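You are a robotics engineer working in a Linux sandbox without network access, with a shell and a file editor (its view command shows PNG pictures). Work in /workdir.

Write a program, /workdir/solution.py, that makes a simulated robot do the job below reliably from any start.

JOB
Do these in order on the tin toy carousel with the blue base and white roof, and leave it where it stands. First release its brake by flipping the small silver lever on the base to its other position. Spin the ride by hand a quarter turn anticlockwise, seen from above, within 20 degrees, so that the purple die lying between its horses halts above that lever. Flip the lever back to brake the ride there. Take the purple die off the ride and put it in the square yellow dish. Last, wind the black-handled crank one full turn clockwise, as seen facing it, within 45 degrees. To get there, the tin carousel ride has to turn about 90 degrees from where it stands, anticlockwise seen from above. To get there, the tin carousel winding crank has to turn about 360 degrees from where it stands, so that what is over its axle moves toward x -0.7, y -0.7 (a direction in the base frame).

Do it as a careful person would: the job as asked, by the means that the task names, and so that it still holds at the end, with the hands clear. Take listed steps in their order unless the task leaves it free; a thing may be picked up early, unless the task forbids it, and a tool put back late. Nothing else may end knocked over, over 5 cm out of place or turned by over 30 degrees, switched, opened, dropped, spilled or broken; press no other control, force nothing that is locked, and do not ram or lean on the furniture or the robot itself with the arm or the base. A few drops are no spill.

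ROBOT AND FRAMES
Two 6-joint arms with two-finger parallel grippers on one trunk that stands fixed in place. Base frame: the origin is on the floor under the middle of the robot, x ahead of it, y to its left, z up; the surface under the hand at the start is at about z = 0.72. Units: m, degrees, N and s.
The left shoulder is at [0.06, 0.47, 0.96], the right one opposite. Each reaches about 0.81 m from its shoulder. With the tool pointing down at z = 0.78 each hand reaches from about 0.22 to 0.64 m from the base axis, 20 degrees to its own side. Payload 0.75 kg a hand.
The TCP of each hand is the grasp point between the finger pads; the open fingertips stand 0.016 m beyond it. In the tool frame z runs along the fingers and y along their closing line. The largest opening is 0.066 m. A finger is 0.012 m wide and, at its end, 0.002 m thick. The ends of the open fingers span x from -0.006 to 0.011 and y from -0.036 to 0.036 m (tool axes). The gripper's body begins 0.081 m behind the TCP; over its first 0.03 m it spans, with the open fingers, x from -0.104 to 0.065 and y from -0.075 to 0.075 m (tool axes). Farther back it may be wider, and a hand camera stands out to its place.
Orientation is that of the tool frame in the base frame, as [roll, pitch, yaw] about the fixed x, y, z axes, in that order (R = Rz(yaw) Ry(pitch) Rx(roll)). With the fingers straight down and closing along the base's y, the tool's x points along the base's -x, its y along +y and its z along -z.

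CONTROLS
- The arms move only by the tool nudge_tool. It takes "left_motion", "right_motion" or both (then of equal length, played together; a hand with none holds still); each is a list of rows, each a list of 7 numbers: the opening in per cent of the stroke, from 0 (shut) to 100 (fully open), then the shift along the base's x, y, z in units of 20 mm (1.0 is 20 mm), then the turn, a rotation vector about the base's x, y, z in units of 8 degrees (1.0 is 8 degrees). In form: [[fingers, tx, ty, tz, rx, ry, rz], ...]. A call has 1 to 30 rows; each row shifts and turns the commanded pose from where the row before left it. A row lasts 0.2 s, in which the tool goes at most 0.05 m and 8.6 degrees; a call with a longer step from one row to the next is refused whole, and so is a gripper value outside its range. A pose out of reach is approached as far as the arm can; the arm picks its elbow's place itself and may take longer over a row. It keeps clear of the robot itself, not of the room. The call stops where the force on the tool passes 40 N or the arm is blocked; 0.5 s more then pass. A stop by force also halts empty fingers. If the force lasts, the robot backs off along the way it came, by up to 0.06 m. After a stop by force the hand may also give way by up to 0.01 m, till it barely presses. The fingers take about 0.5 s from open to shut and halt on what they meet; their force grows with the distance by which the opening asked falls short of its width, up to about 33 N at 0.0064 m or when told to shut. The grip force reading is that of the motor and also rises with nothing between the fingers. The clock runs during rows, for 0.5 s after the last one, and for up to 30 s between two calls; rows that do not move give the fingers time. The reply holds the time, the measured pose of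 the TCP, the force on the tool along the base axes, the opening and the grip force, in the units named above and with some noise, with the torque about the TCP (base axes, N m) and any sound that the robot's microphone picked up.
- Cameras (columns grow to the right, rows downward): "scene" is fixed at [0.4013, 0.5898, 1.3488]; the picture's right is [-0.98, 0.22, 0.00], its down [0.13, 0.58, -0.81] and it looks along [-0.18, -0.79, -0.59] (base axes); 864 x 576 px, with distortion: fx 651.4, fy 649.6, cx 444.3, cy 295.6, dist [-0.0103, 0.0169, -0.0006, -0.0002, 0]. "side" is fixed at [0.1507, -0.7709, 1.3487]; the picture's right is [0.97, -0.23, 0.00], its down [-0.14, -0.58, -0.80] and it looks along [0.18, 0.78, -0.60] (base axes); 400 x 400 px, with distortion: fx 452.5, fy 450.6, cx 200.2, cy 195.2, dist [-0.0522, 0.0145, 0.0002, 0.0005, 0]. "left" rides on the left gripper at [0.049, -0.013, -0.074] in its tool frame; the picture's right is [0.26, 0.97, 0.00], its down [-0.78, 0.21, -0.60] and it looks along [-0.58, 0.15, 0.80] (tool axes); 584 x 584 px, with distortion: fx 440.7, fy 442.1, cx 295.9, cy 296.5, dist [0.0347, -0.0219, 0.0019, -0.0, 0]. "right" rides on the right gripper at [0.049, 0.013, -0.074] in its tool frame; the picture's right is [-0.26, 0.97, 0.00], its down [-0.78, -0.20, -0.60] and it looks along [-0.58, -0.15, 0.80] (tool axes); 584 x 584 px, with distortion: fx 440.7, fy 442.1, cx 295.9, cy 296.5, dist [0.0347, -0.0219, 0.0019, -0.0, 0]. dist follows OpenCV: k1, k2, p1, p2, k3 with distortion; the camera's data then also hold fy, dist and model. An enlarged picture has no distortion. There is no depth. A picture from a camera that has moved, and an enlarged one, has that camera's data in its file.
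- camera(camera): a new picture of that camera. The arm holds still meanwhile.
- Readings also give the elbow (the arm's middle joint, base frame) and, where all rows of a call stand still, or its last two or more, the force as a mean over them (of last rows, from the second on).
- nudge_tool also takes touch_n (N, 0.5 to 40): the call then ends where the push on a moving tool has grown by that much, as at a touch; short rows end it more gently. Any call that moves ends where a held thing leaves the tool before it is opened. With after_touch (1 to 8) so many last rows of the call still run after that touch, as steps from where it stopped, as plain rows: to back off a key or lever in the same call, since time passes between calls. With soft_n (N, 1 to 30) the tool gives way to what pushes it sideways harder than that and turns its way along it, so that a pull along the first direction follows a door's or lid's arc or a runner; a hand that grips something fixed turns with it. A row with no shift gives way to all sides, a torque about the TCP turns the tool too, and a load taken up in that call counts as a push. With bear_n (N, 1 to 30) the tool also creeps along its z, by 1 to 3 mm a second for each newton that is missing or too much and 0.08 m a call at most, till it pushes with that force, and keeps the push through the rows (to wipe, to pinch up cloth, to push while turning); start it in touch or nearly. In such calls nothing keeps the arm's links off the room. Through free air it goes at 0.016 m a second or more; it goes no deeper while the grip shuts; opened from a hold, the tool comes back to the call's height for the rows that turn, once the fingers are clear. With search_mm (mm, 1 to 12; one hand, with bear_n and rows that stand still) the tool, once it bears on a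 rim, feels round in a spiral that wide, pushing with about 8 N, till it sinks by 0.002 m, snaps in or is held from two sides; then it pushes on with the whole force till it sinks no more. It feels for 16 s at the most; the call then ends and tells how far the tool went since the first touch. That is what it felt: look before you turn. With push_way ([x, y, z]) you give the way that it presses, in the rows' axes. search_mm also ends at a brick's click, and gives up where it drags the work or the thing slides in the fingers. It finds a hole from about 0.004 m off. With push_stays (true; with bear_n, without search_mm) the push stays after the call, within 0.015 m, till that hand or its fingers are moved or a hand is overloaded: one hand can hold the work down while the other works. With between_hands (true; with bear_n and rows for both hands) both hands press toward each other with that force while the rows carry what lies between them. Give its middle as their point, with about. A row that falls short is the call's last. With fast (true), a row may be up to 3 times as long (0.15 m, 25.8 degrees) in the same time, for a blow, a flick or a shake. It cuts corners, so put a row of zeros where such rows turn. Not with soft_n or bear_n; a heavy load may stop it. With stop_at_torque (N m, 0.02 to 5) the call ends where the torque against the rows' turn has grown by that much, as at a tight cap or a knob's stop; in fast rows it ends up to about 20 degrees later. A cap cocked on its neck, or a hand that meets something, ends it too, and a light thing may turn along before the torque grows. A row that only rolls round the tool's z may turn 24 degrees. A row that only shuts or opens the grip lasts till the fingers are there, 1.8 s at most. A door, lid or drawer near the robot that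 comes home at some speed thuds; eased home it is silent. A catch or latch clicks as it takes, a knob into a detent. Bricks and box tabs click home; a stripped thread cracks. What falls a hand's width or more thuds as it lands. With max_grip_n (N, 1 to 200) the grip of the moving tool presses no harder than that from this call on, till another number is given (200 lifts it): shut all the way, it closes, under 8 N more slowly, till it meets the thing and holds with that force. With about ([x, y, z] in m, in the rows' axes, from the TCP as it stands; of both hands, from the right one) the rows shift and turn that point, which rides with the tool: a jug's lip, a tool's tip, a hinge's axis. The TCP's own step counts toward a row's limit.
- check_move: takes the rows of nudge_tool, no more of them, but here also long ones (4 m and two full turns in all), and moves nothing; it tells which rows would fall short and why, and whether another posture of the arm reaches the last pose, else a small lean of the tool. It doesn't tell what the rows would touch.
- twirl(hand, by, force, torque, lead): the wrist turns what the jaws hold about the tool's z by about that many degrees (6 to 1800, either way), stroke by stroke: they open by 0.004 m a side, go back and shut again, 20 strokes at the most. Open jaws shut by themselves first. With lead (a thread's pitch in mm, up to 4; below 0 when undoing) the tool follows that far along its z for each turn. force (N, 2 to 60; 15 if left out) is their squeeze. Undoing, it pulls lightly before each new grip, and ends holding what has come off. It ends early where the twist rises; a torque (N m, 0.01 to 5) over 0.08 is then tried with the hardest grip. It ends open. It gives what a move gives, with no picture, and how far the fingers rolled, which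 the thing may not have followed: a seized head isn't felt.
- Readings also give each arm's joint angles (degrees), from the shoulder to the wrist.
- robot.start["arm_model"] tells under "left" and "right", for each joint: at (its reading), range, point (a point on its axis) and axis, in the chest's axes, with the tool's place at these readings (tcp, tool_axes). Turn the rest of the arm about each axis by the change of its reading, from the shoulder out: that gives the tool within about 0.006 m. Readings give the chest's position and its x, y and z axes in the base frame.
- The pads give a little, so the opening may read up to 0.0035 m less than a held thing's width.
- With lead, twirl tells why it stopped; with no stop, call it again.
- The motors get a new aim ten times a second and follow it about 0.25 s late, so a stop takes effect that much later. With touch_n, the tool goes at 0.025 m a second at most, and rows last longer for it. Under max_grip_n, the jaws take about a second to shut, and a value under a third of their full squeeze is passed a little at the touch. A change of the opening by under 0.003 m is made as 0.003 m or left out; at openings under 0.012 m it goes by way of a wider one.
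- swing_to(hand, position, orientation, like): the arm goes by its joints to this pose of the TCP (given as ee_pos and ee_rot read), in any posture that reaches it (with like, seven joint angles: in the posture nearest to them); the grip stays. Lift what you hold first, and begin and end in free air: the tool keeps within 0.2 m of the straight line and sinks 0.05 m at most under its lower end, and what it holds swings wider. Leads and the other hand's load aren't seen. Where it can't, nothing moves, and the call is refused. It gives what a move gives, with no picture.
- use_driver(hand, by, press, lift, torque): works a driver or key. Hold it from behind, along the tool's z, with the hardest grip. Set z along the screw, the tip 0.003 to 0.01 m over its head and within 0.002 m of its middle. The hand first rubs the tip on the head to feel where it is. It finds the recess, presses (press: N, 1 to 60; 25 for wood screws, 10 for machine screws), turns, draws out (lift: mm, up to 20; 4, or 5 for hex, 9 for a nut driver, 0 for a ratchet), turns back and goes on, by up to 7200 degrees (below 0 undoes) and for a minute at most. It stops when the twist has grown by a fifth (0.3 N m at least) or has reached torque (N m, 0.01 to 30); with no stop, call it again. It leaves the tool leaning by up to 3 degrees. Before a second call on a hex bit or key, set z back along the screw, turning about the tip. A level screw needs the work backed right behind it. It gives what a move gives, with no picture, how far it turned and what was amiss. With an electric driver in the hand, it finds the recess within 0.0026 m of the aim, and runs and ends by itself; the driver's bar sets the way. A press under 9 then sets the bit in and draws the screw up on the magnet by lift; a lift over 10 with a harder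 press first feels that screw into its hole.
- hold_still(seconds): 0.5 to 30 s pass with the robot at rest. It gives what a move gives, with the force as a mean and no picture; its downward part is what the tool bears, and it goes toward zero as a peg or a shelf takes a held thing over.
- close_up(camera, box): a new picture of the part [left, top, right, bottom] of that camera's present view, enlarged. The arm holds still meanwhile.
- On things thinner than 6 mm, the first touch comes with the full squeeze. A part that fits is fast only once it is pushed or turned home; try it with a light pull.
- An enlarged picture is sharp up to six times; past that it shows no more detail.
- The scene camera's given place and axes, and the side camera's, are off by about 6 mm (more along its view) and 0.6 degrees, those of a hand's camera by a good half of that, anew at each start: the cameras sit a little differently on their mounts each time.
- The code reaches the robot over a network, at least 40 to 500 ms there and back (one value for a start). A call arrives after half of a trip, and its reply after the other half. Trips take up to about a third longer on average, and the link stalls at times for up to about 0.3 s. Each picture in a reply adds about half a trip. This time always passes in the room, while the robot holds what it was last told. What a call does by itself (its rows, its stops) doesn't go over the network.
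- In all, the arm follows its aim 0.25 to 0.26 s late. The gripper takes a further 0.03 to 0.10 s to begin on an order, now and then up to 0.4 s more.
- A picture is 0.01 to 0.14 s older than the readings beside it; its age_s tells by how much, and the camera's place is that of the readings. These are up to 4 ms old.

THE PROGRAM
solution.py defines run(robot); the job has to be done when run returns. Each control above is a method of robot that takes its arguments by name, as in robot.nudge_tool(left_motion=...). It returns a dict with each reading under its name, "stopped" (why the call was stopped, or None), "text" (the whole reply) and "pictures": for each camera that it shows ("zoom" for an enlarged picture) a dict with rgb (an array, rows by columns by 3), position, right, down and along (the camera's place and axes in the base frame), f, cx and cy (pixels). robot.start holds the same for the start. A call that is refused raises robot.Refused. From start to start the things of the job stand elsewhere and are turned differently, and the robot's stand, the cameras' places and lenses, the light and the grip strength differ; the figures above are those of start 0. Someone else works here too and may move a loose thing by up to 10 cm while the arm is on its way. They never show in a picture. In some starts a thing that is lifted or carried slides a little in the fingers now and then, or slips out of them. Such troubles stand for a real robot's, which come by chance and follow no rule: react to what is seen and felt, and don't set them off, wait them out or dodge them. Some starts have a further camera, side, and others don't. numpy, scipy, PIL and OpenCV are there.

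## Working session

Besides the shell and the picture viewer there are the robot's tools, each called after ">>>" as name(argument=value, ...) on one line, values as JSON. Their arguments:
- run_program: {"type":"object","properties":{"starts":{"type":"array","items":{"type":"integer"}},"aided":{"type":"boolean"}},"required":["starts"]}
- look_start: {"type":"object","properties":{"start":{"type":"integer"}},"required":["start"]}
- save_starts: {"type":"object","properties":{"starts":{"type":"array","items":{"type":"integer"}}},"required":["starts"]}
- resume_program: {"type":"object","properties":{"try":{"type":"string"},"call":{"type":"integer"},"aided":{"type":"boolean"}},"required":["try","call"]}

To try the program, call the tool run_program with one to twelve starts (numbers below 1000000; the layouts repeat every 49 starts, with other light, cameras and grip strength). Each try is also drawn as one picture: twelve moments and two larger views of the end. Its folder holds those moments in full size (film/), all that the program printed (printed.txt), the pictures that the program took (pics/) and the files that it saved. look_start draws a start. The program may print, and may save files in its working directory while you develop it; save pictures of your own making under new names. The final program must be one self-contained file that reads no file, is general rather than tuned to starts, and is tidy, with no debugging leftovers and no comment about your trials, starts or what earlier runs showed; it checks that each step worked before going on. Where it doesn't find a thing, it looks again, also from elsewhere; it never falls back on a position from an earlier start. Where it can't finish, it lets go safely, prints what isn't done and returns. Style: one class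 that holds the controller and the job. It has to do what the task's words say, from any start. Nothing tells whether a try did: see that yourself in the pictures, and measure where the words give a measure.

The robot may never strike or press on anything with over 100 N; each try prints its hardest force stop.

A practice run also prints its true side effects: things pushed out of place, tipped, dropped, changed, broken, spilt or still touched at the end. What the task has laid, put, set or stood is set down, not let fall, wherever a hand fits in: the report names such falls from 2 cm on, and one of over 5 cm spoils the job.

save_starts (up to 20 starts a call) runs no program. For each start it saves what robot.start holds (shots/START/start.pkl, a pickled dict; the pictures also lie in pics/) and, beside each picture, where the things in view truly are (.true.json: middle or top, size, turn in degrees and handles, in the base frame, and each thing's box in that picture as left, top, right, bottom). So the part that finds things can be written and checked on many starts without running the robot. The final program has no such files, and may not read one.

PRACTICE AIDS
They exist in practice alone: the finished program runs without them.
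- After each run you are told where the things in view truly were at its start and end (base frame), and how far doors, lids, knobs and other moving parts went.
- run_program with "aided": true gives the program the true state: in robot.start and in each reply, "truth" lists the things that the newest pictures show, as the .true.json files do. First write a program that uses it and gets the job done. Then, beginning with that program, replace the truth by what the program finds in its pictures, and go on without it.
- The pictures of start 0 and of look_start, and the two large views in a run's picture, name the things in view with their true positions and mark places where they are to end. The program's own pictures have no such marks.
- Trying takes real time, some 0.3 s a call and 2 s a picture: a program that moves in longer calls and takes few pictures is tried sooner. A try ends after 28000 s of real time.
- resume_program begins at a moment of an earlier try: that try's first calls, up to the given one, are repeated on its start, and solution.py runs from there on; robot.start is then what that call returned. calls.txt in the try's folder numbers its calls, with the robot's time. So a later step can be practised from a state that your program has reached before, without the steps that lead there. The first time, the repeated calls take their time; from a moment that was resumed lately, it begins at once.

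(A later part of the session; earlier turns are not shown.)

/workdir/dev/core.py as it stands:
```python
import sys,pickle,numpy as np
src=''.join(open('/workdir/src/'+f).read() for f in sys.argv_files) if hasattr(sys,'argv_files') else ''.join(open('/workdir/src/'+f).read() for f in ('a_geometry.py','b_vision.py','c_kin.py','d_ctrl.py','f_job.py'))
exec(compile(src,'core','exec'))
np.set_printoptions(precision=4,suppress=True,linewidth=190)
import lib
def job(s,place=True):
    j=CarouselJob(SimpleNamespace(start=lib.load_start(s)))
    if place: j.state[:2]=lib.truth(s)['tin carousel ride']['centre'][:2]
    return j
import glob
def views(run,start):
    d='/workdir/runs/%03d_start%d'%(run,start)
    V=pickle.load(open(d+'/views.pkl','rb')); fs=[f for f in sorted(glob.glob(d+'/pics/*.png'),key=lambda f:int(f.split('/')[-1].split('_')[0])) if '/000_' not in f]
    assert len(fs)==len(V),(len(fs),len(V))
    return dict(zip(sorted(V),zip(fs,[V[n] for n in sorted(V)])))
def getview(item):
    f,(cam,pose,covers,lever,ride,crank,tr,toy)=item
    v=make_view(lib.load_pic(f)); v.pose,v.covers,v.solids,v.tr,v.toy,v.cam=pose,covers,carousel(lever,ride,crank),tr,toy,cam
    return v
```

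View /workdir/dev/o.png

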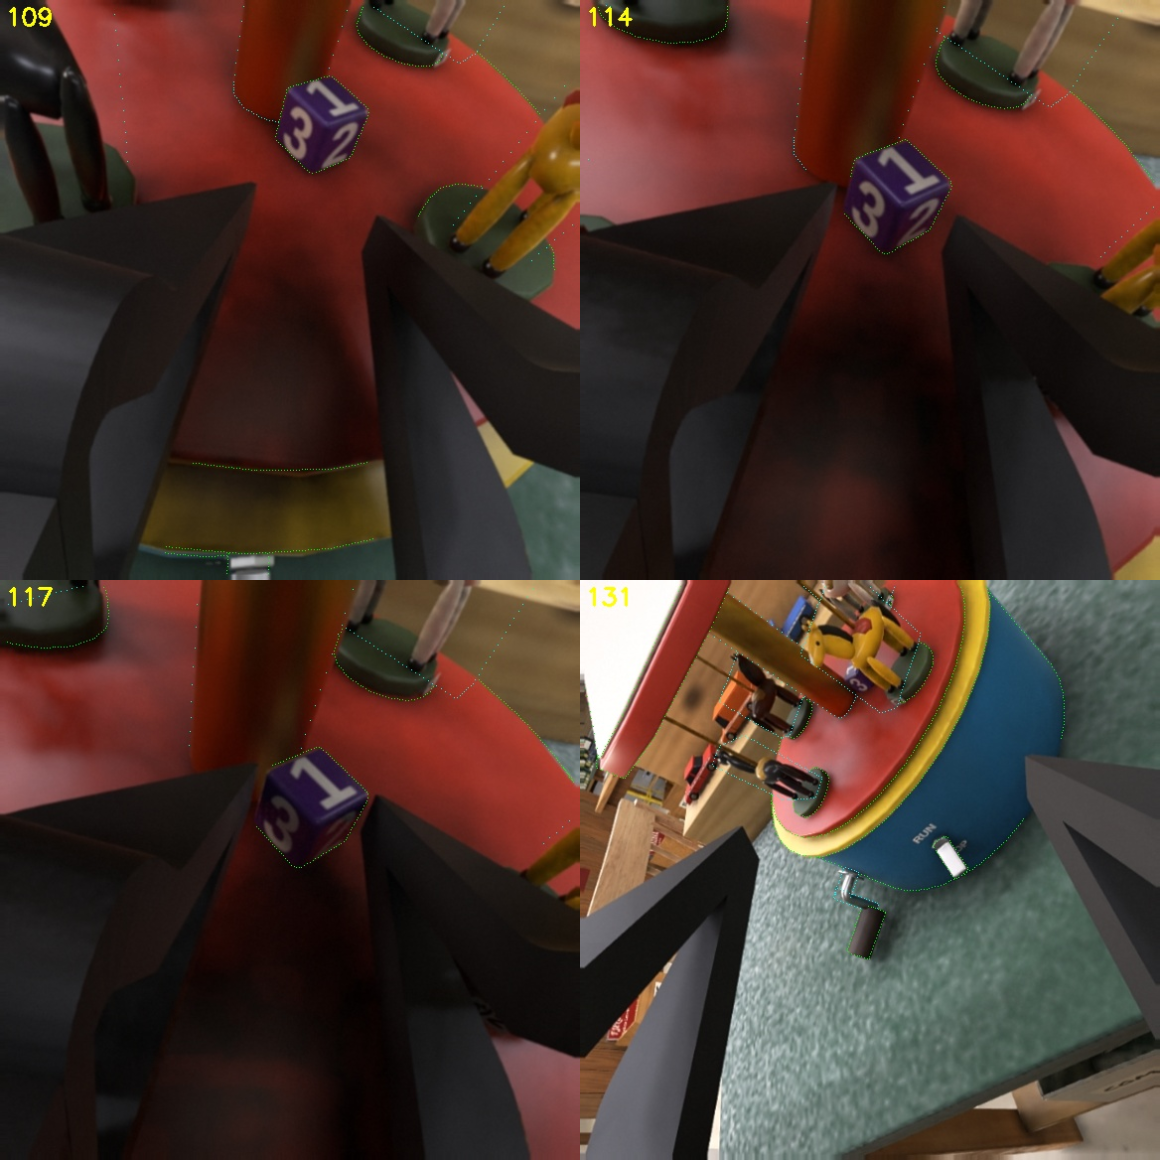

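```bash
cd /workdir/runs; for d in *; do s=${d##*start}; if [[ $s =~ ^[0-9]+$ ]] && (( s % 49 == 17 )); then echo $d; fi; done; cd ../dev; cat t79.py; cat tr.sh; cat ../src/x_debug.py
```

```text
021_start17
022_start17
023_start17
024_start17
025_start17
027_start17
031_start164
038_start213
039_start262
050_start17
055_start507
from core import *
from multiprocessing import Pool
def one(s):
    j=job(s); T=lib.truth(s); p=np.array(T['game die']['centre'])-T['tin carousel ride']['centre']
    for a in j.arms.values(): a.joints=j.PARK
    out=[]
    for ride in (88,):
        j.state[j.RIDE]=ride; j.die=turn(Z,ride)@frame((*p[:2],0.1228))@turn(Z,T['game die']['yaw'])
        plans=j.pick_plans(j.right)
        for a in (j.right,j.left):
            b=j.choose(a,plans); out.append(None if b is None else (np.round(b.name,1).tolist(),round(b.merit*1e3,1)))
    return max(p.merit for p in plans) if plans else -1,s,round(np.hypot(*p[:2])*1e3),out
with Pool(2) as p: A=p.map(one,range(49))
for a in sorted(A)[:16]: print(a[1:])
#!/bin/bash
# tr.sh RUN START [from-step] [to-step]
f=$(printf "/workdir/runs/%03d_start%s/trace.txt" $1 $2)
if [ -n "$3" ]; then sed -n "/STEP.*$3/,/STEP.*${4:-zzzz}/p" $f; else cat $f; fi | sed -E 's/ +/ /g; s/\. / /g; s/\.\]/]/g; s/\[ /[/g; s/-0 /0 /g' | cut -c1-150

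# ================================================================ debug
import pickle,time,traceback
np.set_printoptions(precision=4,suppress=True,linewidth=170)
RESUME=None
LOG=open('trace.txt','w')
def say(*a): print(*a,file=LOG,flush=True)
def draw(view,solids,im=None):
    if im is None: im=view.rgb[:,:,::-1].copy()
    sol=placed(inverse(view.pose),[(c or 'x',v) for c,v in solids])
    for e in outlines(view,sol,3):
        for u in e.pixels.round().astype(int): im[u[1],u[0]]=(0,255,0) if e.colour!='x' else (255,255,0)
    return im
class Spy:
    def __init__(s,robot):
        s.r=robot; s.start=robot.start if RESUME is None else pickle.load(open('/workdir/shots/%d/start.pkl'%RESUME,'rb')); s.Refused=robot.Refused; s.tr={}; s.n=0; s.log=[]; s.keep(robot.start)
    def keep(s,r):
        for t in r.get('truth',[]): s.tr[t['name']]=t
    def __getattr__(s,k):
        def call(**kw):
            try: r=getattr(s.r,k)(**kw)
            except s.Refused as e: say('   REFUSED',k,str(e)[:300]); raise
            s.n+=1; s.keep(r)
            s.log.append((k,kw,{a:b for a,b in r.items() if a!='pictures'}))
            if r.get('stopped'): say('   STOPPED',s.n,r['stopped'][:110])
            if r.get('heard'): say('   HEARD',s.n,r['heard'])
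            return r
        return call
    def truth(s):
        try: return '| T lev %.0f ride %.1f crank %.0f c %s y %.0f'%(s.tr['tin carousel brake lever']['now'],s.tr['tin carousel ride']['now'],s.tr['tin carousel winding crank']['now'],s.tr['tin carousel ride']['centre'][:2],s.tr['tin carousel']['yaw']+135)
        except KeyError: return ''
class Dev(CarouselJob):
    def __init__(s,robot):
        s.views={}; s.last_view=None
        super().__init__(Spy(robot))
    def take_view(s,camera):
        v=super().take_view(camera); s.last_view=v; v.n=s.robot.n; s.views[v.n]=(camera,v.pose,v.covers,s.lever,s.ride,s.crank,dict(s.robot.tr),s.toy()); s.snap(v); return v
    def look(s,arm,**k):
        before=s.tool(arm)
        try: return super().look(arm,**k)
        finally:
            w=s.last_view; d=step_between(before,s.tool(arm)); s.views[w.n]=(arm.hand,w.pose,w.covers,s.lever,s.ride,s.crank,dict(s.robot.tr),s.toy())
            say(' look',s.robot.n,arm.hand[0],'m %.2f h %d'%(w.result.match,w.result.hits),'jump',(d[:3]*1e3).round(1),'%.1f'%np.degrees(np.linalg.norm(d[3:])),'ride %.1f crank %.0f yaw %.1f'%(s.ride,s.crank,s.state[3]),s.robot.truth())
            s.snap(w)
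    def read_lever(s,v):
        try: super().read_lever(v)
        finally: say('  parts lever',s.lever,np.round(getattr(v,'lever_scores',0),2),'ride %.2f/%.2f'%(v.ride_scores.max(),np.median(v.ride_scores)),np.round(v.quarter_scores,1))
    def read_crank(s,v):
        try: super().read_crank(v)
        finally: say('  parts Crank %.2f/%.2f'%(v.crank_scores.max(),np.median(v.crank_scores)),'ride %.2f/%.2f'%(v.ride_scores.max(),np.median(v.ride_scores)),np.round(v.quarter_scores,1))
    def spot_die(s,v,near=None):
        d=super().spot_die(v,near); t=s.robot.tr.get('game die')
        if d is None: say('  die none',v.n)
        else:
            say('  die',v.n,(d[:3,3]*1e3).round(1),'yaw %.0f sc %.2f'%(azimuth_of(d[:3,0])%90,v.score),'' if t is None else 'T %s yaw %.0f'%((apply(inverse(s.truetoy()),t['centre'])*1e3).round(0),(t['yaw']-s.state[3])%90)); s.snap(v,placed(d,DIE))
        return d
    def spot_dish(s,v):
        d=super().spot_dish(v); t=s.robot.tr.get('finished badge dish')
        if d is None: say('  dish none',v.n)
        else: say('  dish',v.n,(d[:3,3]*1e3).round(1),'' if t is None else 'T %s'%(apply(inverse(s.truetoy()),t['centre'])*1e3).round(0)); s.snap(v,placed(d,DISH))
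        return d
    def close_up(s,view,*a):
        v=super().close_up(view,*a); s.last_view=v; v.n=s.robot.n; s.views[v.n]=(view.camera,v.pose,v.covers,s.lever,s.ride,s.crank,dict(s.robot.tr),s.toy()); s.snap(v); return v
    def truetoy(s):
        try: return frame((*s.robot.tr['tin carousel ride']['centre'][:2],TABLE_Z))@turn(Z,s.robot.tr['tin carousel']['yaw']+135)
        except KeyError: return s.toy()
    def shows_dish(s,v,d):
        r=super().shows_dish(v,d); say('  overlap',v.n,r,'%d/%d'%v.overlap); s.snap(v,placed(d,DISH)); return r
    def choose(s,arm,plans):
        t=time.process_time(); p=super().choose(arm,plans)
        say('  plan',arm.hand[0],len(plans),'%.1fs'%(time.process_time()-t),None if p is None else '%s merit %.1f score %.1f q %s'%(np.array(getattr(p,'name',())),p.merit*1e3,p.score*1e3,np.degrees(p.joints).round()))
        return p
    def glide(s,arm,pose,*a,**k):
        n=s.robot.n
        try: super().glide(arm,pose,*a,**k)
        finally: say('  glide',n,s.robot.n,arm.hand[0],'err',(step_between(pose,s.tool(arm))[:3]*1e3).round(1),s.forces(arm),s.robot.truth())
    def follow(s,arm,poses,pushes=None):
        r=super().follow(arm,poses,pushes)
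        if pushes is not None: say('  push',s.robot.n,arm.hand[0],'%.0f'%np.linalg.norm(pushes[-1]),'err',(step_between(poses[-1],s.tool(arm))[:3]*1e3).round(0),s.forces(arm),s.robot.truth())
        return r
    def grip(s,arm,*a,**k):
        super().grip(arm,*a,**k); say('  grip',s.robot.n,arm.hand[0],s.forces(arm))
    def forces(s,arm): return 'F %s w %.1f g %.0f'%(np.round(s.reply[arm.hand+'_force']),arm.width*1e3,s.reply[arm.hand+'_grip_force'])
    def note(s,*w):
        if w[0]=='step': say('STEP',s.robot.n,w[1])
        else: say('     ',w[0],'%.0f'%s.crank,np.round(w[1:],1),'hold',np.round(s.reply['right_force']))
    def recover(s):
        say('SETBACK',s.robot.n,traceback.format_exc().strip().split('\n')[-1]); super().recover()
        if s.robot.n>420: s.setbacks=9
    def snap(s,w,extra=()):
        w.extra=getattr(w,'extra',[])+list(extra)
        im=draw(w,s.solids()+w.extra)
        cv2.putText(im,'%d'%w.n,(5,25),0,0.8,(0,255,255),2); cv2.imwrite('v%03d.jpg'%w.n,im)
def resume(j):
    j.read(j.robot.r.start)
    for a in j.arms.values(): a.command=a.joints; a.opening=a.width
    j.robot.camera(camera='scene'); j.robot.camera(camera='side')
    t=j.robot.tr; j.state[:2]=t['tin carousel ride']['centre'][:2]; j.state[j.RIDE]=t['tin carousel ride']['now']; j.doubt(0.003,1); j.located=True
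    j.braked,j.ride_goal,j.crank_goal=-25,90,360; j.table=frame(j.toy()[:3,3])
def run(robot):
    j=Dev(robot)
    try: exp(j)
    finally: pickle.dump(j.robot.log,open('log.pkl','wb')); pickle.dump(j.views,open('views.pkl','wb')); print('cpu %.0f'%time.process_time())
```

```bash
cd /workdir/dev; for p in "27 17" "31 164" "38 213" "39 262" "50 17"; do echo "== $p"; ./tr.sh $p putting checking 2>/dev/null | grep -E "plan [lr] .*\[.+\] merit|glide|grip|SETBACK| die " | grep -v '\[\] merit' | head -16; done; python t79.py
```

```text
== 27 17
STEP 110 putting the die in the dish
 die 120 [-24.2 -10.1 122.8] yaw 32 sc 0.93 T [-24 -10 123] yaw 36
 die 121 [-25.6 -10.3 122.8] yaw 33 sc 0.76 T [-24 -10 123] yaw 36
 plan r 14 0.1s [-5.652 23 4 2 2.6385 -5.4125] merit -97.0 score -113.5 q [76 54 53 -70 77 -77]
 plan l 14 0.0s [-8.652 19 4 2 6.5096 -2.2071] merit -23.4 score -25.6 q [70 27 109 -97 57 -46]
 grip 124 l F [-1 -1 -10] w 27.0 g 0
 die 128 [-23.5 -10.7 122.8] yaw 36 sc 0.95 T [-24 -10 123] yaw 36
 glide 128 129 l err [-2.3 0.2 -0.8] F [-7 13 6] w 27.0 g 0 | T lev 0 ride 89.9 crank 0 c [0.521, 0.051] y 0
 die 130 [-24.6 -10.7 122.8] yaw 37 sc 0.88 T [-24 -10 123] yaw 36
 glide 130 134 l err [-0.2 0.6 -1.6] F [-8 13 7] w 27.0 g 0 | T lev 0 ride 89.9 crank 0 c [0.521, 0.051] y 0
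 die 135 [-25 -11 122.8] yaw 37 sc 0.82 T [-24 -10 123] yaw 36
 glide 135 137 l err [-1.7 -2.3 -0.8] F [-10 12 7] w 26.6 g 0 | T lev 0 ride 94.7 crank 0 c [0.521, 0.051] y 0
 grip 138 l F [-8 8 6] w 23.8 g 32
 plan l 154 0.1s [-40 55 0.0322] merit 10.8 score 3.5 q [66 57 54 -23 39 -140]
 grip 147 l F [-2 5 5] w 39.8 g 0
 die 154 [-144.3 -185.3 10 ] yaw 80 sc 0.46 T [-142 -184 9] yaw 5
== 31 164
STEP 87 putting the die in the dish
 die 96 [-24.4 -9.9 122.8] yaw 35 sc 0.92 T [-24 -9 123] yaw 36
 die 97 [-25.4 -10 122.8] yaw 34 sc 0.78 T [-24 -9 123] yaw 36
 plan l 13 0.0s [-9.1021 19 4 2 6.0817 -2.4096] merit -25.5 score -27.7 q [70 27 110 -98 56 -46]
 grip 100 l F [4 1 -2] w 27.1 g 0
 die 104 [-24 -10.7 122.8] yaw 35 sc 0.86 T [-24 -9 123] yaw 36
 glide 104 107 l err [0.1 1 -2.7] F [7 -15 -10] w 27.1 g 0 | T lev 0 ride 89.6 crank 0 c [0.521, 0.05] y 0
 die 108 [-24.2 -10.9 122.8] yaw 36 sc 0.83 T [-24 -9 123] yaw 36
 glide 108 109 l err [-0.3 0.5 -0.2] F [-8 11 6] w 27.1 g 0 | T lev 0 ride 89.6 crank 0 c [0.521, 0.05] y 0
 die 110 [-24.9 -11.3 122.8] yaw 37 sc 0.79 T [-24 -9 123] yaw 36
 glide 110 112 l err [-2.2 -2.2 -1 ] F [-10 14 7] w 26.4 g 0 | T lev 0 ride 93.9 crank 0 c [0.521, 0.05] y 0
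 grip 113 l F [-9 14 7] w 24.1 g 22
 glide 113 115 l err [-0.7 0.3 -2.1] F [8 -18 -12] w 24.1 g 22 | T lev 0 ride 93.3 crank 0 c [0.521, 0.05] y 0
 grip 121 l F [-5 11 5] w 39.9 g 0
 die none 128
 die none 133
== 38 213
STEP 94 putting the die in the dish
 die 103 [-24.2 -9.9 122.8] yaw 28 sc 0.79 
 die 104 [-25.7 -9.9 122.8] yaw 32 sc 0.75 
 plan r 14 0.1s [-6.45 23 4 2 2.6323 -5.4459] merit -98.5 score -114.3 q [76 55 53 -70 78 -76]
 plan l 14 0.0s [-9.45 19 4 2 6.4705 -2.2468] merit -23.8 score -26.0 q [71 27 109 -98 56 -46]
 grip 107 l F [2 0 -9] w 27.0 g 0
 die 114 [-24 -9.6 122.8] yaw 36 sc 0.91 
 glide 114 117 l err [-0.1 0.2 -0.5] F [-1 0 -9] w 27.0 g 0 
 die 118 [-24.6 -9.7 122.8] yaw 36 sc 0.86 
 glide 118 120 l err [0.6 0.6 -0.8] F [2 -2 5] w 27.0 g 0 
 die 121 [-24.6 -10.4 122.8] yaw 37 sc 0.78 
 glide 121 123 l err [-2.1 -1.7 -0.4] F [-13 14 7] w 26.4 g 0 
 grip 124 l F [-12 10 7] w 23.9 g 31
 glide 124 126 l err [-0.6 0.4 -1.4] F [-2 4 -9] w 23.9 g 31 
 grip 132 l F [-4 17 6] w 40.0 g 0
 die 139 [-150.5 -170.2 9 ] yaw 13 sc 0.87 
== 39 262
STEP 96 putting the die in the dish
 die 106 [-24.5 -10 122.8] yaw 29 sc 0.77 
 die 107 [-25.6 -9.8 122.8] yaw 33 sc 0.74 
 plan l 13 0.0s [-9.4878 19 4 2 6.4201 -2.2306] merit -23.7 score -25.9 q [70 27 110 -98 56 -46]
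 grip 110 l F [2 -2 -7] w 26.9 g 0
 die 114 [-23.9 -10 122.8] yaw 36 sc 0.90 
 glide 114 115 l err [-0.7 -0.4 -2.5] F [-7 13 7] w 26.9 g 0 
 die 116 [-24.2 -10.5 122.8] yaw 36 sc 0.89 
 glide 116 119 l err [-0.4 -0.4 -1.1] F [0 0 -6] w 26.9 g 0 
 die 120 [-24.8 -10.9 122.8] yaw 36 sc 0.72 
 glide 120 122 l err [-2.2 -1.9 1.4] F [-9 12 8] w 26.9 g 0 
 grip 123 l F [-10 13 9] w 23.8 g 33
 glide 123 125 l err [-1.5 1 -3.4] F [8 -16 -11] w 23.8 g 33 
 grip 131 l F [-2 5 6] w 39.8 g 0
 die 139 [-151 -175.6 9 ] yaw 18 sc 0.84 
 die 140 [-152.2 -175.8 9 ] yaw 15 sc 0.72 
== 50 17
STEP 94 putting the die in the dish
 die 104 [-24.2 -9.9 122.8] yaw 30 sc 0.83 T [-25 -9 123] yaw 36
 die 105 [-25.8 -10.1 122.8] yaw 33 sc 0.76 T [-25 -9 123] yaw 36
 plan l 13 0.0s [-18.1154 15 5.2197 3.3881] merit 9.9 score 7.6 q [67 22 120 -116 53 -35]
 die 112 [-24.3 -10.4 122.8] yaw 35 sc 0.48 T [-25 -9 123] yaw 36
 glide 112 113 l err [-0.8 1.9 -1.7] F [-9 12 6] w 0.0 g 24 | T lev 0 ride 89.4 crank 0 c [0.521, 0.05] y 0
 die 114 [-24.6 -10.7 122.8] yaw 37 sc 0.82 T [-25 -9 123] yaw 36
 glide 114 116 l err [0.5 0 -1.3] F [-8 14 7] w 0.0 g 24 | T lev 0 ride 89.4 crank 0 c [0.521, 0.05] y 0
 die none 117
 glide 117 118 l err [0 -0.2 -1.6] F [-9 13 7] w 0.0 g 24 | T lev 0 ride 90.1 crank 0 c [0.521, 0.05] y 0
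 die 131 [-16.6 -16 122.8] yaw 27 sc 0.72 T [-17 -16 123] yaw 38
 die 132 [-18.3 -16.1 122.8] yaw 34 sc 0.70 T [-17 -16 123] yaw 38
 plan l 6 0.0s [-22.001 19 0.5611 1.8659] merit 4.3 score 2.0 q [64 19 121 -119 45 -36]
 die 138 [-17.7 -16.5 122.8] yaw 41 sc 0.62 T [-17 -16 123] yaw 38
 glide 138 139 l err [-1.6 -0.9 0.9] F [-9 11 6] w 0.0 g 24 | T lev 0 ride 88.3 crank 0 c [0.521, 0.05] y 0
 die 140 [-17.5 -16.5 122.8] yaw 41 sc 0.78 T [-17 -16 123] yaw 38
(39, 46, [([19.0, 19.0, 6.0, 3.0, 1.7, -3.7], np.float64(-45.3)), ([16.0, 19.0, 8.0, 3.5, 4.8, -3.9], np.float64(-46.0))])
(19, 40, [([7.0, 19.0, 5.0, 1.8, 8.4, -3.5], np.float64(-37.7)), ([7.0, 19.0, 5.0, 1.8, 8.4, -3.5], np.float64(-37.7))])
(41, 39, [([7.0, 19.0, 5.0, 1.8, 8.2, -3.4], np.float64(-36.7)), ([4.0, 19.0, 5.0, 1.8, 8.9, -4.7], np.float64(-68.2))])
(17, 26, [None, ([-11.0, 19.0, 5.0, 1.8, 4.2, -2.8], np.float64(-30.8))])
(37, 34, [None, ([-20.0, 19.0, 5.0, 1.8, 7.7, -2.1], np.float64(-21.5))])
(43, 29, [([-8.0, 19.0, 5.0, 1.8, 6.7, -1.9], np.float64(-19.8)), ([-8.0, 19.0, 5.0, 1.8, 6.7, -1.9], np.float64(-19.8))])
(30, 32, [([-5.0, 19.0, 5.0, 1.8, 9.1, -0.8], np.float64(-14.3)), ([-5.0, 19.0, 5.0, 1.8, 9.1, -0.8], np.float64(-14.3))])
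(14, 50, [([10.0, 19.0, 5.0, 1.8, 11.2, 0.0], np.float64(-10.0)), ([10.0, 19.0, 5.0, 1.8, 11.2, 0.0], np.float64(-10.0))])
(35, 63, [([7.0, 19.0, 5.0, 1.8, 15.6, 2.2], np.float64(-6.5)), ([4.0, 19.0, 6.0, 3.0, 16.1, 0.6], np.float64(-6.8))])
(20, 44, [([4.0, 19.0, 6.0, 3.0, 10.8, 0.7], np.float64(-6.0)), ([1.0, 19.0, 5.0, 1.8, 11.3, 1.5], np.float64(-6.5))])
(26, 38, [([-5.0, 19.0, 8.0, 3.5, 10.7, 0.5], np.float64(-5.5)), ([-8.0, 19.0, 5.0, 1.8, 9.9, 2.3], np.float64(-5.7))])
(2, 38, [([-2.0, 19.0, 8.0, 3.5, 10.4, 0.9], np.float64(-5.0)), ([-2.0, 19.0, 8.0, 3.5, 10.4, 0.9], np.float64(-5.0))])
(6, 37, [([-2.0, 19.0, 12.0, 4.5, 9.3, 0.3], np.float64(-4.7)), ([-8.0, 19.0, 6.0, 3.0, 10.2, 1.0], np.float64(-5.5))])
(0, 49, [([1.0, 19.0, 8.0, 3.5, 13.4, 1.9], np.float64(-4.4)), ([1.0, 19.0, 8.0, 3.5, 13.4, 1.9], np.float64(-4.4))])
(48, 47, [([-2.0, 19.0, 6.0, 3.0, 12.6, 2.9], np.float64(-4.1)), ([-8.0, 19.0, 6.0, 3.0, 12.7, 1.9], np.float64(-5.3))])
(27, 44, [([1.0, 19.0, 6.0, 3.0, 11.2, 1.7], np.float64(-4.1)), ([1.0, 19.0, 6.0, 3.0, 11.2, 1.7], np.float64(-4.1))])
```

```bash
cd /workdir/dev; for s in 527 533 520 529 531 509; do echo "== $s"; ./tr.sh 55 $s putting checking 2>/dev/null | grep -E "plan [lr] .*\[.+\] merit|glide|grip|SETBACK| die " | grep -v '\[\] merit' | sed -n '4,5p;9,16p'; done
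```

```text
== 527
 plan l 22 0.0s [-19.4558 19 5 1.8 7.9464 -1.7907] merit -19.5 score -21.8 q [66 23 118 -113 48 -38]
 grip 104 l F [-2 0 -2] w 26.0 g 0
 glide 111 115 l err [-0.2 -0.9 -0.7] F [0 1 -9] w 26.0 g 0 | T lev 0 ride 88.0 crank 0 c [0.52, 0.05] y 0
 die 116 [-30.8 -16.4 122.8] yaw 47 sc 0.70 T [-30 -16 123] yaw 46
 glide 116 117 l err [-0.2 -0.9 1.4] F [-10 12 6] w 26.0 g 0 | T lev 0 ride 90.2 crank 0 c [0.52, 0.05] y 0
 die 118 [-30.2 -18 122.8] yaw 49 sc 0.74 T [-29 -17 123] yaw 47
 glide 118 119 l err [-0.2 -0.2 0.5] F [-9 10 5] w 26.0 g 0 | T lev 0 ride 90.9 crank 0 c [0.52, 0.05] y 0
 grip 120 l F [-8 11 6] w 17.2 g 22
 glide 120 122 l err [-0.1 0.6 -1.2] F [0 2 -9] w 17.2 g 22 | T lev 0 ride 89.0 crank 0 c [0.52, 0.05] y 0
 grip 128 l F [1 -4 -1] w 33.2 g 0
== 533
 plan r 46 0.0s [3.2935 19 12 4.5 4.2376 -1.942 ] merit -16.8 score -18.9 q [71 25 114 -93 61 -44]
 plan l 46 0.2s [-8.7065 19 5 1.8 7.068 -4.9881] merit -77.0 score -90.8 q [77 48 68 -81 62 -70]
 die 126 [-29 1.3 122.8] yaw 1 sc 0.92 T [-29 1 123] yaw 89
 glide 126 130 r err [-1 0.5 -1.7] F [-1 -4 -7] w 26.9 g 0 | T lev 0 ride 89.8 crank 0 c [0.52, -0.1] y 0
 die 131 [-28.9 1.6 122.8] yaw 1 sc 0.81 T [-29 1 123] yaw 89
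 glide 131 133 r err [-3.4 4.6 1.4] F [-6 3 7] w 25.2 g 0 | T lev 0 ride 90.6 crank 0 c [0.523, -0.099] y 0
 die 134 [-27.8 2.5 122.8] yaw 3 sc 0.67 T [-29 2 123] yaw 0
 glide 134 136 r err [-2.1 3.7 -0.6] F [-13 -7 -4] w 25.2 g 0 | T lev 0 ride 90.0 crank 0 c [0.527, -0.099] y 1
 grip 137 r F [-6 -6 0] w 17.1 g 25
 glide 137 139 r err [-0.2 -0.7 -3.9] F [2 6 -11] w 17.1 g 25 | T lev 0 ride 93.7 crank 0 c [0.527, -0.099] y 1
== 520
 plan r 32 0.0s [-4.5843 19 6 3 9.2321 -0.6725] merit -11.5 score -13.7 q [75 37 90 -80 71 -56]
 plan l 32 0.0s [-4.5843 19 6 3 9.2321 -0.6725] merit -11.5 score -16.2 q [76 43 79 -83 64 -63]
 die 114 [-32.5 -1.1 122.8] yaw 38 sc 0.88 T [-32 -1 123] yaw 38
 glide 114 115 r err [-0.1 0.2 -0.7] F [-10 -17 7] w 29.7 g 0 | T lev 0 ride 87.8 crank 0 c [0.52, -0.05] y 0
 die 116 [-32.4 -0.8 122.8] yaw 38 sc 0.84 T [-32 -1 123] yaw 38
 glide 116 118 r err [-5.4 3.8 -0.5] F [-16 -15 8] w 28.2 g 0 | T lev 0 ride 86.4 crank 0 c [0.52, -0.05] y 0
 die 119 [-32.3 1.2 122.8] yaw 34 sc 0.61 T [-32 1 123] yaw 36
 glide 119 121 r err [-4 2.8 -0.3] F [-18 -19 8] w 28.1 g 0 | T lev 0 ride 85.6 crank 0 c [0.521, -0.05] y 0
 grip 122 r F [-12 -11 6] w 23.8 g 32
 glide 122 124 r err [-0.4 -1.7 -3.9] F [7 20 -11] w 23.8 g 32 | T lev 0 ride 88.2 crank 0 c [0.521, -0.05] y 0
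== 529
 plan r 29 0.0s [14.3582 19 8 3.5 4.8376 -3.5945] merit -39.4 score -41.8 q [72 34 96 -95 54 -53]
 plan l 29 0.0s [14.3582 19 8 3.5 4.8376 -3.5945] merit -39.4 score -43.2 q [75 48 69 -73 81 -65]
 die 108 [-40.9 21.1 122.8] yaw 69 sc 0.92 T [-41 21 123] yaw 69
 glide 108 112 r err [-0.4 0.4 -1.9] F [0 -3 -7] w 29.7 g 0 | T lev 0 ride 86.1 crank 0 c [0.52, 0.0] y 0
 die 113 [-40.9 21.4 122.8] yaw 67 sc 0.87 T [-41 21 123] yaw 69
 glide 113 115 r err [-6.1 3.3 -2 ] F [-14 -15 7] w 28.3 g 0 | T lev 0 ride 84.0 crank 0 c [0.52, 0.0] y 0
 die 116 [-40 24.8 122.8] yaw 67 sc 0.73 T [-39 24 123] yaw 69
 glide 116 118 r err [-4.8 3 -2.9] F [-7 0 -10] w 28.0 g 0 | T lev 0 ride 83.0 crank 0 c [0.523, 0.001] y 0
 grip 119 r F [-2 -2 -9] w 16.8 g 30
 glide 119 120 r err [0.5 0.5 -1 ] F [7 17 -10] w 16.8 g 30 | T lev 0 ride 87.6 crank 0 c [0.523, 0.001] y 0
== 531
 plan r 35 0.0s [9.0214 19 5 1.8 8.7304 -2.7783] merit -28.2 score -30.4 q [66 31 102 -97 54 -51]
 plan l 35 0.1s [3.0214 23 5 1.8 1.4047 -5.2591] merit -90.6 score -102.7 q [72 50 62 -73 67 -75]
 die 124 [-36.1 16.6 122.8] yaw 88 sc 0.86 T [-36 17 123] yaw 86
 glide 124 125 r err [-1.2 0.5 0.3] F [-9 -13 6] w 23.7 g 0 | T lev 0 ride 89.4 crank 0 c [0.57, -0.05] y 0
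 die 126 [-36.1 16.5 122.8] yaw 86 sc 0.87 T [-36 17 123] yaw 86
 glide 126 127 r err [-0.6 0.6 -0.2] F [-10 -14 6] w 23.6 g 0 | T lev 0 ride 88.0 crank 0 c [0.57, -0.05] y 0
 die none 128
 glide 128 129 r err [0.3 0 -1.8] F [-6 -6 5] w 23.7 g 0 | T lev 0 ride 88.0 crank 0 c [0.57, -0.05] y 0
 grip 130 r F [-4 -3 3] w 16.9 g 23
 glide 130 131 r err [-0.4 -0.7 -0.8] F [9 15 -10] w 16.9 g 23 | T lev 0 ride 88.8 crank 0 c [0.57, -0.05] y 0
== 509
 plan r 28 0.0s [9.2056 19 6 3 7.8606 -3.8779] merit -43.9 score -46.0 q [79 27 109 -90 63 -47]
 plan l 28 0.0s [9.2056 19 6 3 7.8606 -3.8779] merit -43.9 score -51.2 q [82 53 58 -72 84 -69]
 die 112 [-34.7 19.2 122.8] yaw 14 sc 0.93 T [-35 19 123] yaw 15
 glide 112 114 r err [-0.3 0.5 -1 ] F [0 0 4] w 25.9 g 0 | T lev 0 ride 86.6 crank 0 c [0.47, -0.05] y 0
 die 115 [-34.9 19.3 122.8] yaw 15 sc 0.90 T [-35 19 123] yaw 15
 glide 115 116 r err [-1.3 -0.8 -0.2] F [-7 -13 6] w 25.6 g 0 | T lev 0 ride 86.1 crank 0 c [0.47, -0.05] y 0
 die 117 [-34.8 19.9 122.8] yaw 13 sc 0.87 T [-35 19 123] yaw 14
 glide 117 118 r err [-1.2 0.3 -0.9] F [-9 -15 6] w 25.2 g 0 | T lev 0 ride 85.0 crank 0 c [0.47, -0.05] y 0
 grip 119 r F [-7 -13 6] w 16.9 g 33
 glide 119 121 r err [-0.3 -1.2 -3.8] F [5 9 -6] w 16.9 g 33 | T lev 0 ride 86.5 crank 0 c [0.47, -0.05] y 0
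```

```bash
cd /workdir; sed -n '112,124p' runs/055_start507/calls.txt | cut -c1-220; cat > solution.py <<'E'
def run(robot):
    for _ in range(3):
        r=robot.nudge_tool(left_motion=[[0,0,0,0,0,0,0]]*5,max_grip_n=2)
        print(r['left_gripper_width'],r['left_grip_force'],r['left_ee_pos'])
    r=robot.nudge_tool(left_motion=[[0,0,0,0,0,0,0]]*5,max_grip_n=200)
    print(r['left_gripper_width'],r['left_grip_force'],r['left_ee_pos'])
    robot.camera(camera='left')
E
```

```text
112 204.2 s nudge_tool
113 205.6 s nudge_tool
114 206.0 s camera
115 208.8 s nudge_tool
116 210.2 s nudge_tool
117 210.6 s camera
118 212.8 s nudge_tool
119 214.2 s nudge_tool
120 216.4 s nudge_tool
121 218.4 s nudge_tool
122 220.7 s nudge_tool
123 223.5 s nudge_tool
124 225.5 s swing_to
```

>>> resume_program(try="055_start507", call=119, aided=true)

```text
start 507: the program ran to its end; ended at 223 s after 5 calls; force stops 0; side effects: die is still touched; carousel rotor is still touched; picture: runs/056_start507/film.png
truly, at the start (base frame, m): tin carousel brake lever middle [0.38, 0.051, 0.763], turned to -0.0 degrees (shut 0.0, open 50.0); tin carousel ride middle [0.52, 0.05, 0.95], turned to 0.0 degrees (shut 0.0, open 360.0); game die middle [0.51, 0.074, 0.843], turned -145.0 degrees; finished badge dish middle [0.387, -0.341, 0.732], turned 43.0 degrees; tin carousel winding crank middle [0.404, 0.166, 0.744], turned to -0.0 degrees (shut 0.0, open 360.0); tin carousel middle [0.52, 0.05, 0.773], turned -135.0 degrees
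truly, at the end (base frame, m): tin carousel brake lever middle [0.385, 0.051, 0.763], turned to -0.0 degrees (shut 0.0, open 50.0); tin carousel ride middle [0.525, 0.05, 0.95], turned to 99.3 degrees (shut 0.0, open 360.0); game die middle [0.507, 0.032, 0.843], turned -14.0 degrees; finished badge dish middle [0.387, -0.341, 0.732], turned 43.0 degrees; tin carousel winding crank middle [0.408, 0.165, 0.744], turned to -0.0 degrees (shut 0.0, open 360.0); tin carousel middle [0.525, 0.05, 0.773], turned -135.0 degrees; toy truck middle [0.78, 0.12, 0.837], turned 8.0 degrees; toy van middle [0.78, -0.13, 0.839], turned 8.0 degrees; toy van middle [0.78, 0.245, 0.839], turned -7.0 degrees; toy truck middle [0.33, -0.51, 0.733], turned -140.0 degrees; toy truck middle [0.78, -0.255, 0.837], turned 4.0 degrees; cat figurine middle [0.89, 0.065, 0.965], turned -75.0 degrees; toy robot middle [0.36, -0.67, 0.786], turned -90.0 degrees; duck figurine middle [0.888, -0.041, 0.959], turned -83.0 degrees; horse figurine middle [0.883, 0.17, 0.976], turned -94.0 degrees; toy car middle [0.78, 0.37, 0.835], turned 6.0 degrees
truly, parts that move: tin carousel brake lever turns from 0 (shut) to 50 (open) degrees: -0 at the start, -0 to 50 on the way, -0 at the end; tin carousel ride turns from 0 (shut) to 360 (open) degrees: 0 at the start, -1.7 to 99.3 on the way, 99.3 at the end; tin carousel winding crank turns from 0 (shut) to 360 (open) degrees: -0 at the start, -0 to -0 on the way, -0 at the end
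0.0192 4.1 [0.4844, 0.038, 0.8459]
0.0192 3.2 [0.4844, 0.038, 0.8459]
0.0192 3.5 [0.4844, 0.038, 0.8459]
0.017 30.5 [0.4843, 0.0364, 0.8464]
```

```bash
cd /workdir/runs; grep -B3 "isn't in the fingers" */trace.txt | grep -E "die isn't|grip .* w 0\.[0-9] |glide" | sed -E 's/ +/ /g' | cut -c1-170 | tail -70
```

```text
022_start17/trace.txt- glide 142 146 r err [-3.1 3.2 2.1] F [-14. -15. 11.] w 29.8 g 0 | T lev -0 ride 95.5 crank 0 c [0.536, 0.051] y 3
022_start17/trace.txt- grip 147 r F [2. 9. 5.] w 0.0 g 25
022_start17/trace.txt:SETBACK 150 <run_path>.Unfinished: the die isn't in the fingers
022_start17/trace.txt- glide 183 187 r err [-3.1 3.3 -2.3] F [ 6. 20. -10.] w 29.3 g 0 | T lev -0 ride 108.1 crank 0 c [0.552, 0.057] y 4
022_start17/trace.txt- grip 188 r F [ 2. 3. -8.] w 0.0 g 26
022_start17/trace.txt:SETBACK 191 <run_path>.Unfinished: the die isn't in the fingers
030_start126/trace.txt:SETBACK 149 <run_path>.Unfinished: the die isn't in the fingers
031_start164/trace.txt- glide 177 178 r err [ 1.2 -0. -0. ] F [-9. -9. 6.] w 36.0 g 0 | T lev -0 ride 89.7 crank -0 c [0.521, 0.05] y 0
031_start164/trace.txt- grip 179 r F [-3. -5. 6.] w 0.0 g 17
031_start164/trace.txt:SETBACK 182 <run_path>.Unfinished: the die isn't in the fingers
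042_start47/trace.txt- glide 181 184 l err [ 0.1 -0.5 0.6] F [ 6. -2. 8.] w 32.5 g 2 | T lev -0 ride 88.7 crank 226 c [0.571, 0.001] y 0
042_start47/trace.txt- grip 185 l F [-1. 1. 5.] w 0.0 g 20
049_start10/trace.txt- glide 66 67 l err [-0. 1.5 -1.2] F [-26. 19. 8.] w 25.4 g 0 | T lev -0 ride 5.5 crank 0 c [0.57, -0.05] y 0
049_start10/trace.txt- grip 68 l F [-26. 15. 8.] w 0.0 g 17
049_start10/trace.txt:SETBACK 71 <run_path>.Unfinished: the die isn't in the fingers
049_start10/trace.txt- glide 94 96 l err [3.9 3.4 0.2] F [-24. 20. 9.] w 21.1 g 0 | T lev -0 ride 1.7 crank 0 c [0.571, -0.058] y 0
049_start10/trace.txt- grip 97 l F [-13. 8. 6.] w 0.0 g 19
049_start10/trace.txt:SETBACK 100 <run_path>.Unfinished: the die isn't in the fingers
049_start10/trace.txt- glide 141 143 l err [ 4.4 6.1 -0.2] F [ 26. -12. -10.] w 21.4 g 0 | T lev -0 ride 0.6 crank 0 c [0.576, -0.072] y 0
049_start10/trace.txt- grip 144 l F [ 9. -6. -8.] w 0.0 g 19
049_start10/trace.txt:SETBACK 147 <run_path>.Unfinished: the die isn't in the fingers
055_start507/trace.txt- glide 117 119 l err [-2.6 -2. 0. ] F [-17. 17. 9.] w 26.6 g 0 | T lev -0 ride 95.4 crank -0 c [0.523, 0.049] y 0
055_start507/trace.txt- grip 120 l F [-7. 12. 7.] w 0.0 g 26
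055_start507/trace.txt:SETBACK 123 <run_path>.Unfinished: the die isn't in the fingers
055_start507/trace.txt- glide 149 151 r err [ 1.8 -0.5 -0.5] F [-20. -15. 7.] w 22.7 g 0 | T lev -0 ride 91.1 crank -0 c [0.51, 0.058] y 0
055_start507/trace.txt- grip 152 r F [-21. -14. 6.] w 0.0 g 26
055_start507/trace.txt:SETBACK 155 <run_path>.Unfinished: the die isn't in the fingers
```

```bash
cd /workdir; cat > solution.py <<'E'
def run(robot):
    h=min(('left','right'),key=lambda h:robot.start[h+'_ee_pos'][2])
    robot.camera(camera=h)
    for _ in range(2):
        r=robot.nudge_tool(**{h+'_motion':[[0,0,0,0,0,0,0]]*5},max_grip_n=2)
        print(r[h+'_gripper_width'],r[h+'_grip_force'],r[h+'_ee_pos'])
    r=robot.nudge_tool(**{h+'_motion':[[0,0,0,0,0,0,0]]*5},max_grip_n=200)
    print(r[h+'_gripper_width'],r[h+'_grip_force'],r[h+'_ee_pos'])
    robot.camera(camera=h)
E
cd dev; ./tr.sh 49 10 | sed -n 1,75p
```

```text
STEP 0 finding the carousel
 grip 4 l F [11 -4 10] w 65.9 g 0
 plan l 24 0.0s [] merit 100.9 score 99.0 q [73 16 101 -40 46 82]
 look 7 l m 0.82 h 300 jump [5.6 -3.3 -0.5] 3.0 ride 0.1 crank -1 yaw -1.0 | T lev 0 ride -0.0 crank 0 c [0.57, -0.05] y 0
 parts Crank 0.72/0.00 ride 0.62/0.48 [12.5 -2.6 -2.9 0 ]
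 look 8 l m 0.82 h 302 jump [0.1 -1.1 0.4] 0.2 ride 0.1 crank -2 yaw -1.0 | T lev 0 ride -0.0 crank 0 c [0.57, -0.05] y 0
 grip 11 r F [9 3 9] w 65.9 g 0
 plan r 31 0.0s [] merit 93.0 score 91.2 q [85 22 119 -85 73 -5]
 look 14 r m 0.93 h 323 jump [4 0.3 5.3] 2.3 ride 0.1 crank -2 yaw -0.9 | T lev 0 ride -0.0 crank 0 c [0.57, -0.05] y 0
 parts lever -25 [1.91 0.41] ride 0.66/0.47 [8.7 -2.4 -3 0 ]
 look 15 r m 0.91 h 320 jump [-0.1 0.3 -0.1] 0.1 ride 0.2 crank -2 yaw -0.8 | T lev 0 ride -0.0 crank 0 c [0.57, -0.05] y 0
STEP 15 releasing the brake
STEP 15 turning the ride
STEP 15 braking the ride
STEP 15 putting the die in the dish
 overlap 16 True 518/520
 dish 16 [-137.1 -383.7 0 ] T [-145 -382 12]
 overlap 17 True 439/451
 dish 17 [-136.5 -388.4 0 ] T [-145 -382 12]
 plan r 108 0.0s [] merit 110.0 score 108.5 q [47 21 105 -47 76 -118]
 overlap 22 True 503/503
 dish 22 [-136.8 -383 0 ] T [-145 -382 12]
 plan r 31 0.0s [] merit 93.1 score 91.6 q [85 22 119 -85 73 -5]
 look 25 r m 0.92 h 306 jump [0.2 0 -0.3] 0.1 ride 0.2 crank -2 yaw -0.8 | T lev 0 ride -0.0 crank 0 c [0.57, -0.05] y 0
 parts lever -25 [1.93 0.42] ride 0.65/0.44 [10.2 -2.4 -3 0 ]
 look 26 r m 0.92 h 303 jump [-0.3 0.1 -0.1] 0.1 ride 0.2 crank -2 yaw -0.8 | T lev 0 ride -0.0 crank 0 c [0.57, -0.05] y 0
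 die 26 [2.3 66.4 122.8] yaw 24 sc 0.37 T [1 67 123] yaw 42
 die 27 [-2.2 66.9 122.8] yaw 42 sc 0.49 T [1 67 123] yaw 42
 dish none 26
 plan r 205 0.2s None
 plan l 205 0.0s [-77.8279 23 12 4.5 12.9872 3.1023] merit -1.7 score -3.8 q [23 40 82 86 50 66]
 grip 30 l F [12 0 6] w 32.0 g 0
 look 35 l m 0.99 h 216 jump [1.1 0.4 0.4] 0.6 ride 0.3 crank -2 yaw -0.7 | T lev 0 ride -0.0 crank 0 c [0.57, -0.05] y 0
 die 35 [0 66.8 122.8] yaw 42 sc 0.88 T [1 67 123] yaw 42
 glide 35 36 l err [-0.4 1.2 -2.7] F [-18 10 7] w 32.0 g 0 | T lev 0 ride 0.0 crank 0 c [0.57, -0.05] y 0
 look 37 l m 1.00 h 182 jump [0.8 0.2 -0.1] 0.2 ride 0.5 crank -2 yaw -0.7 | T lev 0 ride 0.0 crank 0 c [0.57, -0.05] y 0
 die 37 [-1.6 27.4 122.8] yaw 41 sc 0.96 T [-1 27 123] yaw 42
SETBACK 37 <run_path>.Unfinished: the die isn't where it was
STEP 39 putting the die in the dish
 plan r 31 0.0s [] merit 90.1 score 87.2 q [80 17 105 116 -47 -19]
 look 47 r m 0.92 h 301 jump [-1.9 5.9 -1.7] 0.8 ride 0.7 crank -2 yaw -0.6 | T lev 0 ride 1.0 crank 0 c [0.57, -0.05] y 0
 parts lever -25 [1.52 1.23] ride 0.68/0.43 [10.3 -2.5 -3 0 ]
 look 48 r m 0.93 h 302 jump [-0.1 -0.2 -0.2] 0.1 ride 0.8 crank -2 yaw -0.6 | T lev 0 ride 1.0 crank 0 c [0.57, -0.05] y 0
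 die 48 [-7.1 25.4 122.8] yaw 1 sc 0.45 T [-2 27 123] yaw 43
 die 49 [0.1 24.7 122.8] yaw 84 sc 0.43 T [-2 27 123] yaw 43
 dish none 48
 plan r 30 0.0s None
 plan l 30 0.1s [-86.1733 19 5 3 4.6154 -3.0799] merit -30.3 score -40.1 q [20 46 73 83 61 67]
 grip 53 l F [-3 -1 -4] w 65.9 g 0
 plan l 24 0.0s [] merit 102.0 score 100.1 q [74 15 102 -41 46 83]
 look 56 l m 0.88 h 322 jump [-0.9 -2.9 0 ] 0.1 ride 0.9 crank -2 yaw -0.7 | T lev 0 ride 1.0 crank 0 c [0.57, -0.05] y 0
 parts Crank 0.71/0.00 ride 0.65/0.51 [12.8 -2.6 -2.8 0 ]
 look 57 l m 0.90 h 327 jump [-0.2 -0.7 -0.1] 0.1 ride 0.9 crank -2 yaw -0.8 | T lev 0 ride 1.0 crank 0 c [0.57, -0.05] y 0
 grip 58 l F [-2 12 1] w 25.9 g 0
 look 62 l m 0.95 h 181 jump [-0.2 0.5 0.4] 0.1 ride 1.3 crank -2 yaw -0.8 | T lev 0 ride 1.0 crank 0 c [0.57, -0.05] y 0
 die 62 [-1.9 26.6 122.8] yaw 41 sc 0.92 T [-2 27 123] yaw 43
 glide 62 63 l err [0.6 -0.5 1 ] F [-22 12 6] w 25.9 g 0 | T lev 0 ride 1.0 crank 0 c [0.57, -0.05] y 0
 look 64 l m 0.99 h 139 jump [0.6 -0.1 -0.9] 0.0 ride 1.6 crank -2 yaw -0.8 | T lev 0 ride 1.0 crank 0 c [0.57, -0.05] y 0
 die 64 [-2.1 27.9 122.8] yaw 42 sc 0.91 T [-2 27 123] yaw 43
 glide 64 65 l err [-0.2 0.9 -0.3] F [-23 14 6] w 25.9 g 0 | T lev 0 ride 1.0 crank 0 c [0.57, -0.05] y 0
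 look 66 l m 0.90 h 64 jump [-0.1 0.3 0 ] 0.1 ride 1.4 crank -2 yaw -0.8 | T lev 0 ride 1.0 crank 0 c [0.57, -0.05] y 0
 die 66 [-2.2 27.9 122.8] yaw 43 sc 0.84 T [-2 27 123] yaw 43
 glide 66 67 l err [0 1.5 -1.2] F [-26 19 8] w 25.4 g 0 | T lev 0 ride 5.5 crank 0 c [0.57, -0.05] y 0
 grip 68 l F [-26 15 8] w 0.0 g 17
 grip 69 l F [-22 13 6] w 25.9 g 0
SETBACK 71 <run_path>.Unfinished: the die isn't in the fingers
STEP 71 putting the die in the dish
 plan r 30 0.0s [] merit 94.5 score 92.9 q [73 8 111 -48 54 38]
 look 76 r m 0.92 h 297 jump [-0.4 4.9 -0.7] 0.1 ride 6.2 crank -2 yaw -0.7 | T lev 0 ride 6.7 crank 0 c [0.571, -0.058] y 0
 parts lever -25 [1.9 0.45] ride 0.63/0.39 [7.3 -1.8 -3 0 ]
 look 77 r m 0.93 h 298 jump [0.1 0.5 -0.3] 0.2 ride 6.6 crank -2 yaw -0.7 | T lev 0 ride 6.7 crank 0 c [0.571, -0.058] y 0
 die 77 [10.5 23.6 122.8] yaw 25 sc 0.51 T [11 24 123] yaw 31
 die 78 [10.1 27.2 122.8] yaw 18 sc 0.52 T [11 24 123] yaw 31
 dish none 77
 plan r 19 0.0s None
```

>>> resume_program(try="049_start10", call=67)

```text
start 10: the program ran to its end; ended at 107 s after 5 calls; force stops 0; side effects: die is still touched; carousel rotor is still touched; picture: runs/057_start10/film.png
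truly, at the start (base frame, m): tin carousel brake lever middle [0.43, -0.049, 0.763], turned to -0.0 degrees (shut 0.0, open 50.0); tin carousel ride middle [0.57, -0.05, 0.95], turned to -0.0 degrees (shut 0.0, open 360.0); game die middle [0.571, 0.017, 0.843], turned 131.0 degrees; finished badge dish middle [0.425, -0.432, 0.732], turned 100.0 degrees; tin carousel winding crank middle [0.454, 0.066, 0.744], turned to 0.0 degrees (shut 0.0, open 360.0)
truly, at the end (base frame, m): tin carousel brake lever middle [0.431, -0.052, 0.763], turned to -0.0 degrees (shut 0.0, open 50.0); tin carousel ride middle [0.571, -0.054, 0.95], turned to -8.3 degrees (shut 0.0, open 360.0); game die middle [0.575, -0.028, 0.843], turned 134.0 degrees; finished badge dish middle [0.425, -0.432, 0.732], turned 100.0 degrees; tin carousel winding crank middle [0.455, 0.062, 0.744], turned to 0.0 degrees (shut 0.0, open 360.0); tin carousel middle [0.571, -0.054, 0.773], turned -135.0 degrees; toy truck middle [0.83, 0.02, 0.837], turned 8.0 degrees; toy car middle [0.83, -0.105, 0.835], turned 4.0 degrees; toy van middle [0.83, -0.23, 0.839], turned 8.0 degrees; cat figurine middle [0.94, -0.035, 0.965], turned -75.0 degrees; horse figurine middle [0.932, 0.07, 0.976], turned -94.0 degrees; owl figurine middle [0.94, 0.175, 0.981], turned -73.0 degrees; toy truck middle [0.38, -0.61, 0.733], turned -140.0 degrees; toy truck middle [0.83, -0.355, 0.837], turned 4.0 degrees
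truly, parts that move: tin carousel brake lever turns from 0 (shut) to 50 (open) degrees: -0 at the start, -0 to -0 on the way, -0 at the end; tin carousel ride turns from 0 (shut) to 360 (open) degrees: -0 at the start, -8.3 to 5.5 on the way, -8.3 at the end; tin carousel winding crank turns from 0 (shut) to 360 (open) degrees: 0 at the start, 0 to 0 on the way, 0 at the end
0.0195 1.6 [0.5697, -0.0027, 0.8526]
0.0195 1.3 [0.5697, -0.0027, 0.8527]
0.0002 1.8 [0.5744, 0.0022, 0.8531]
```

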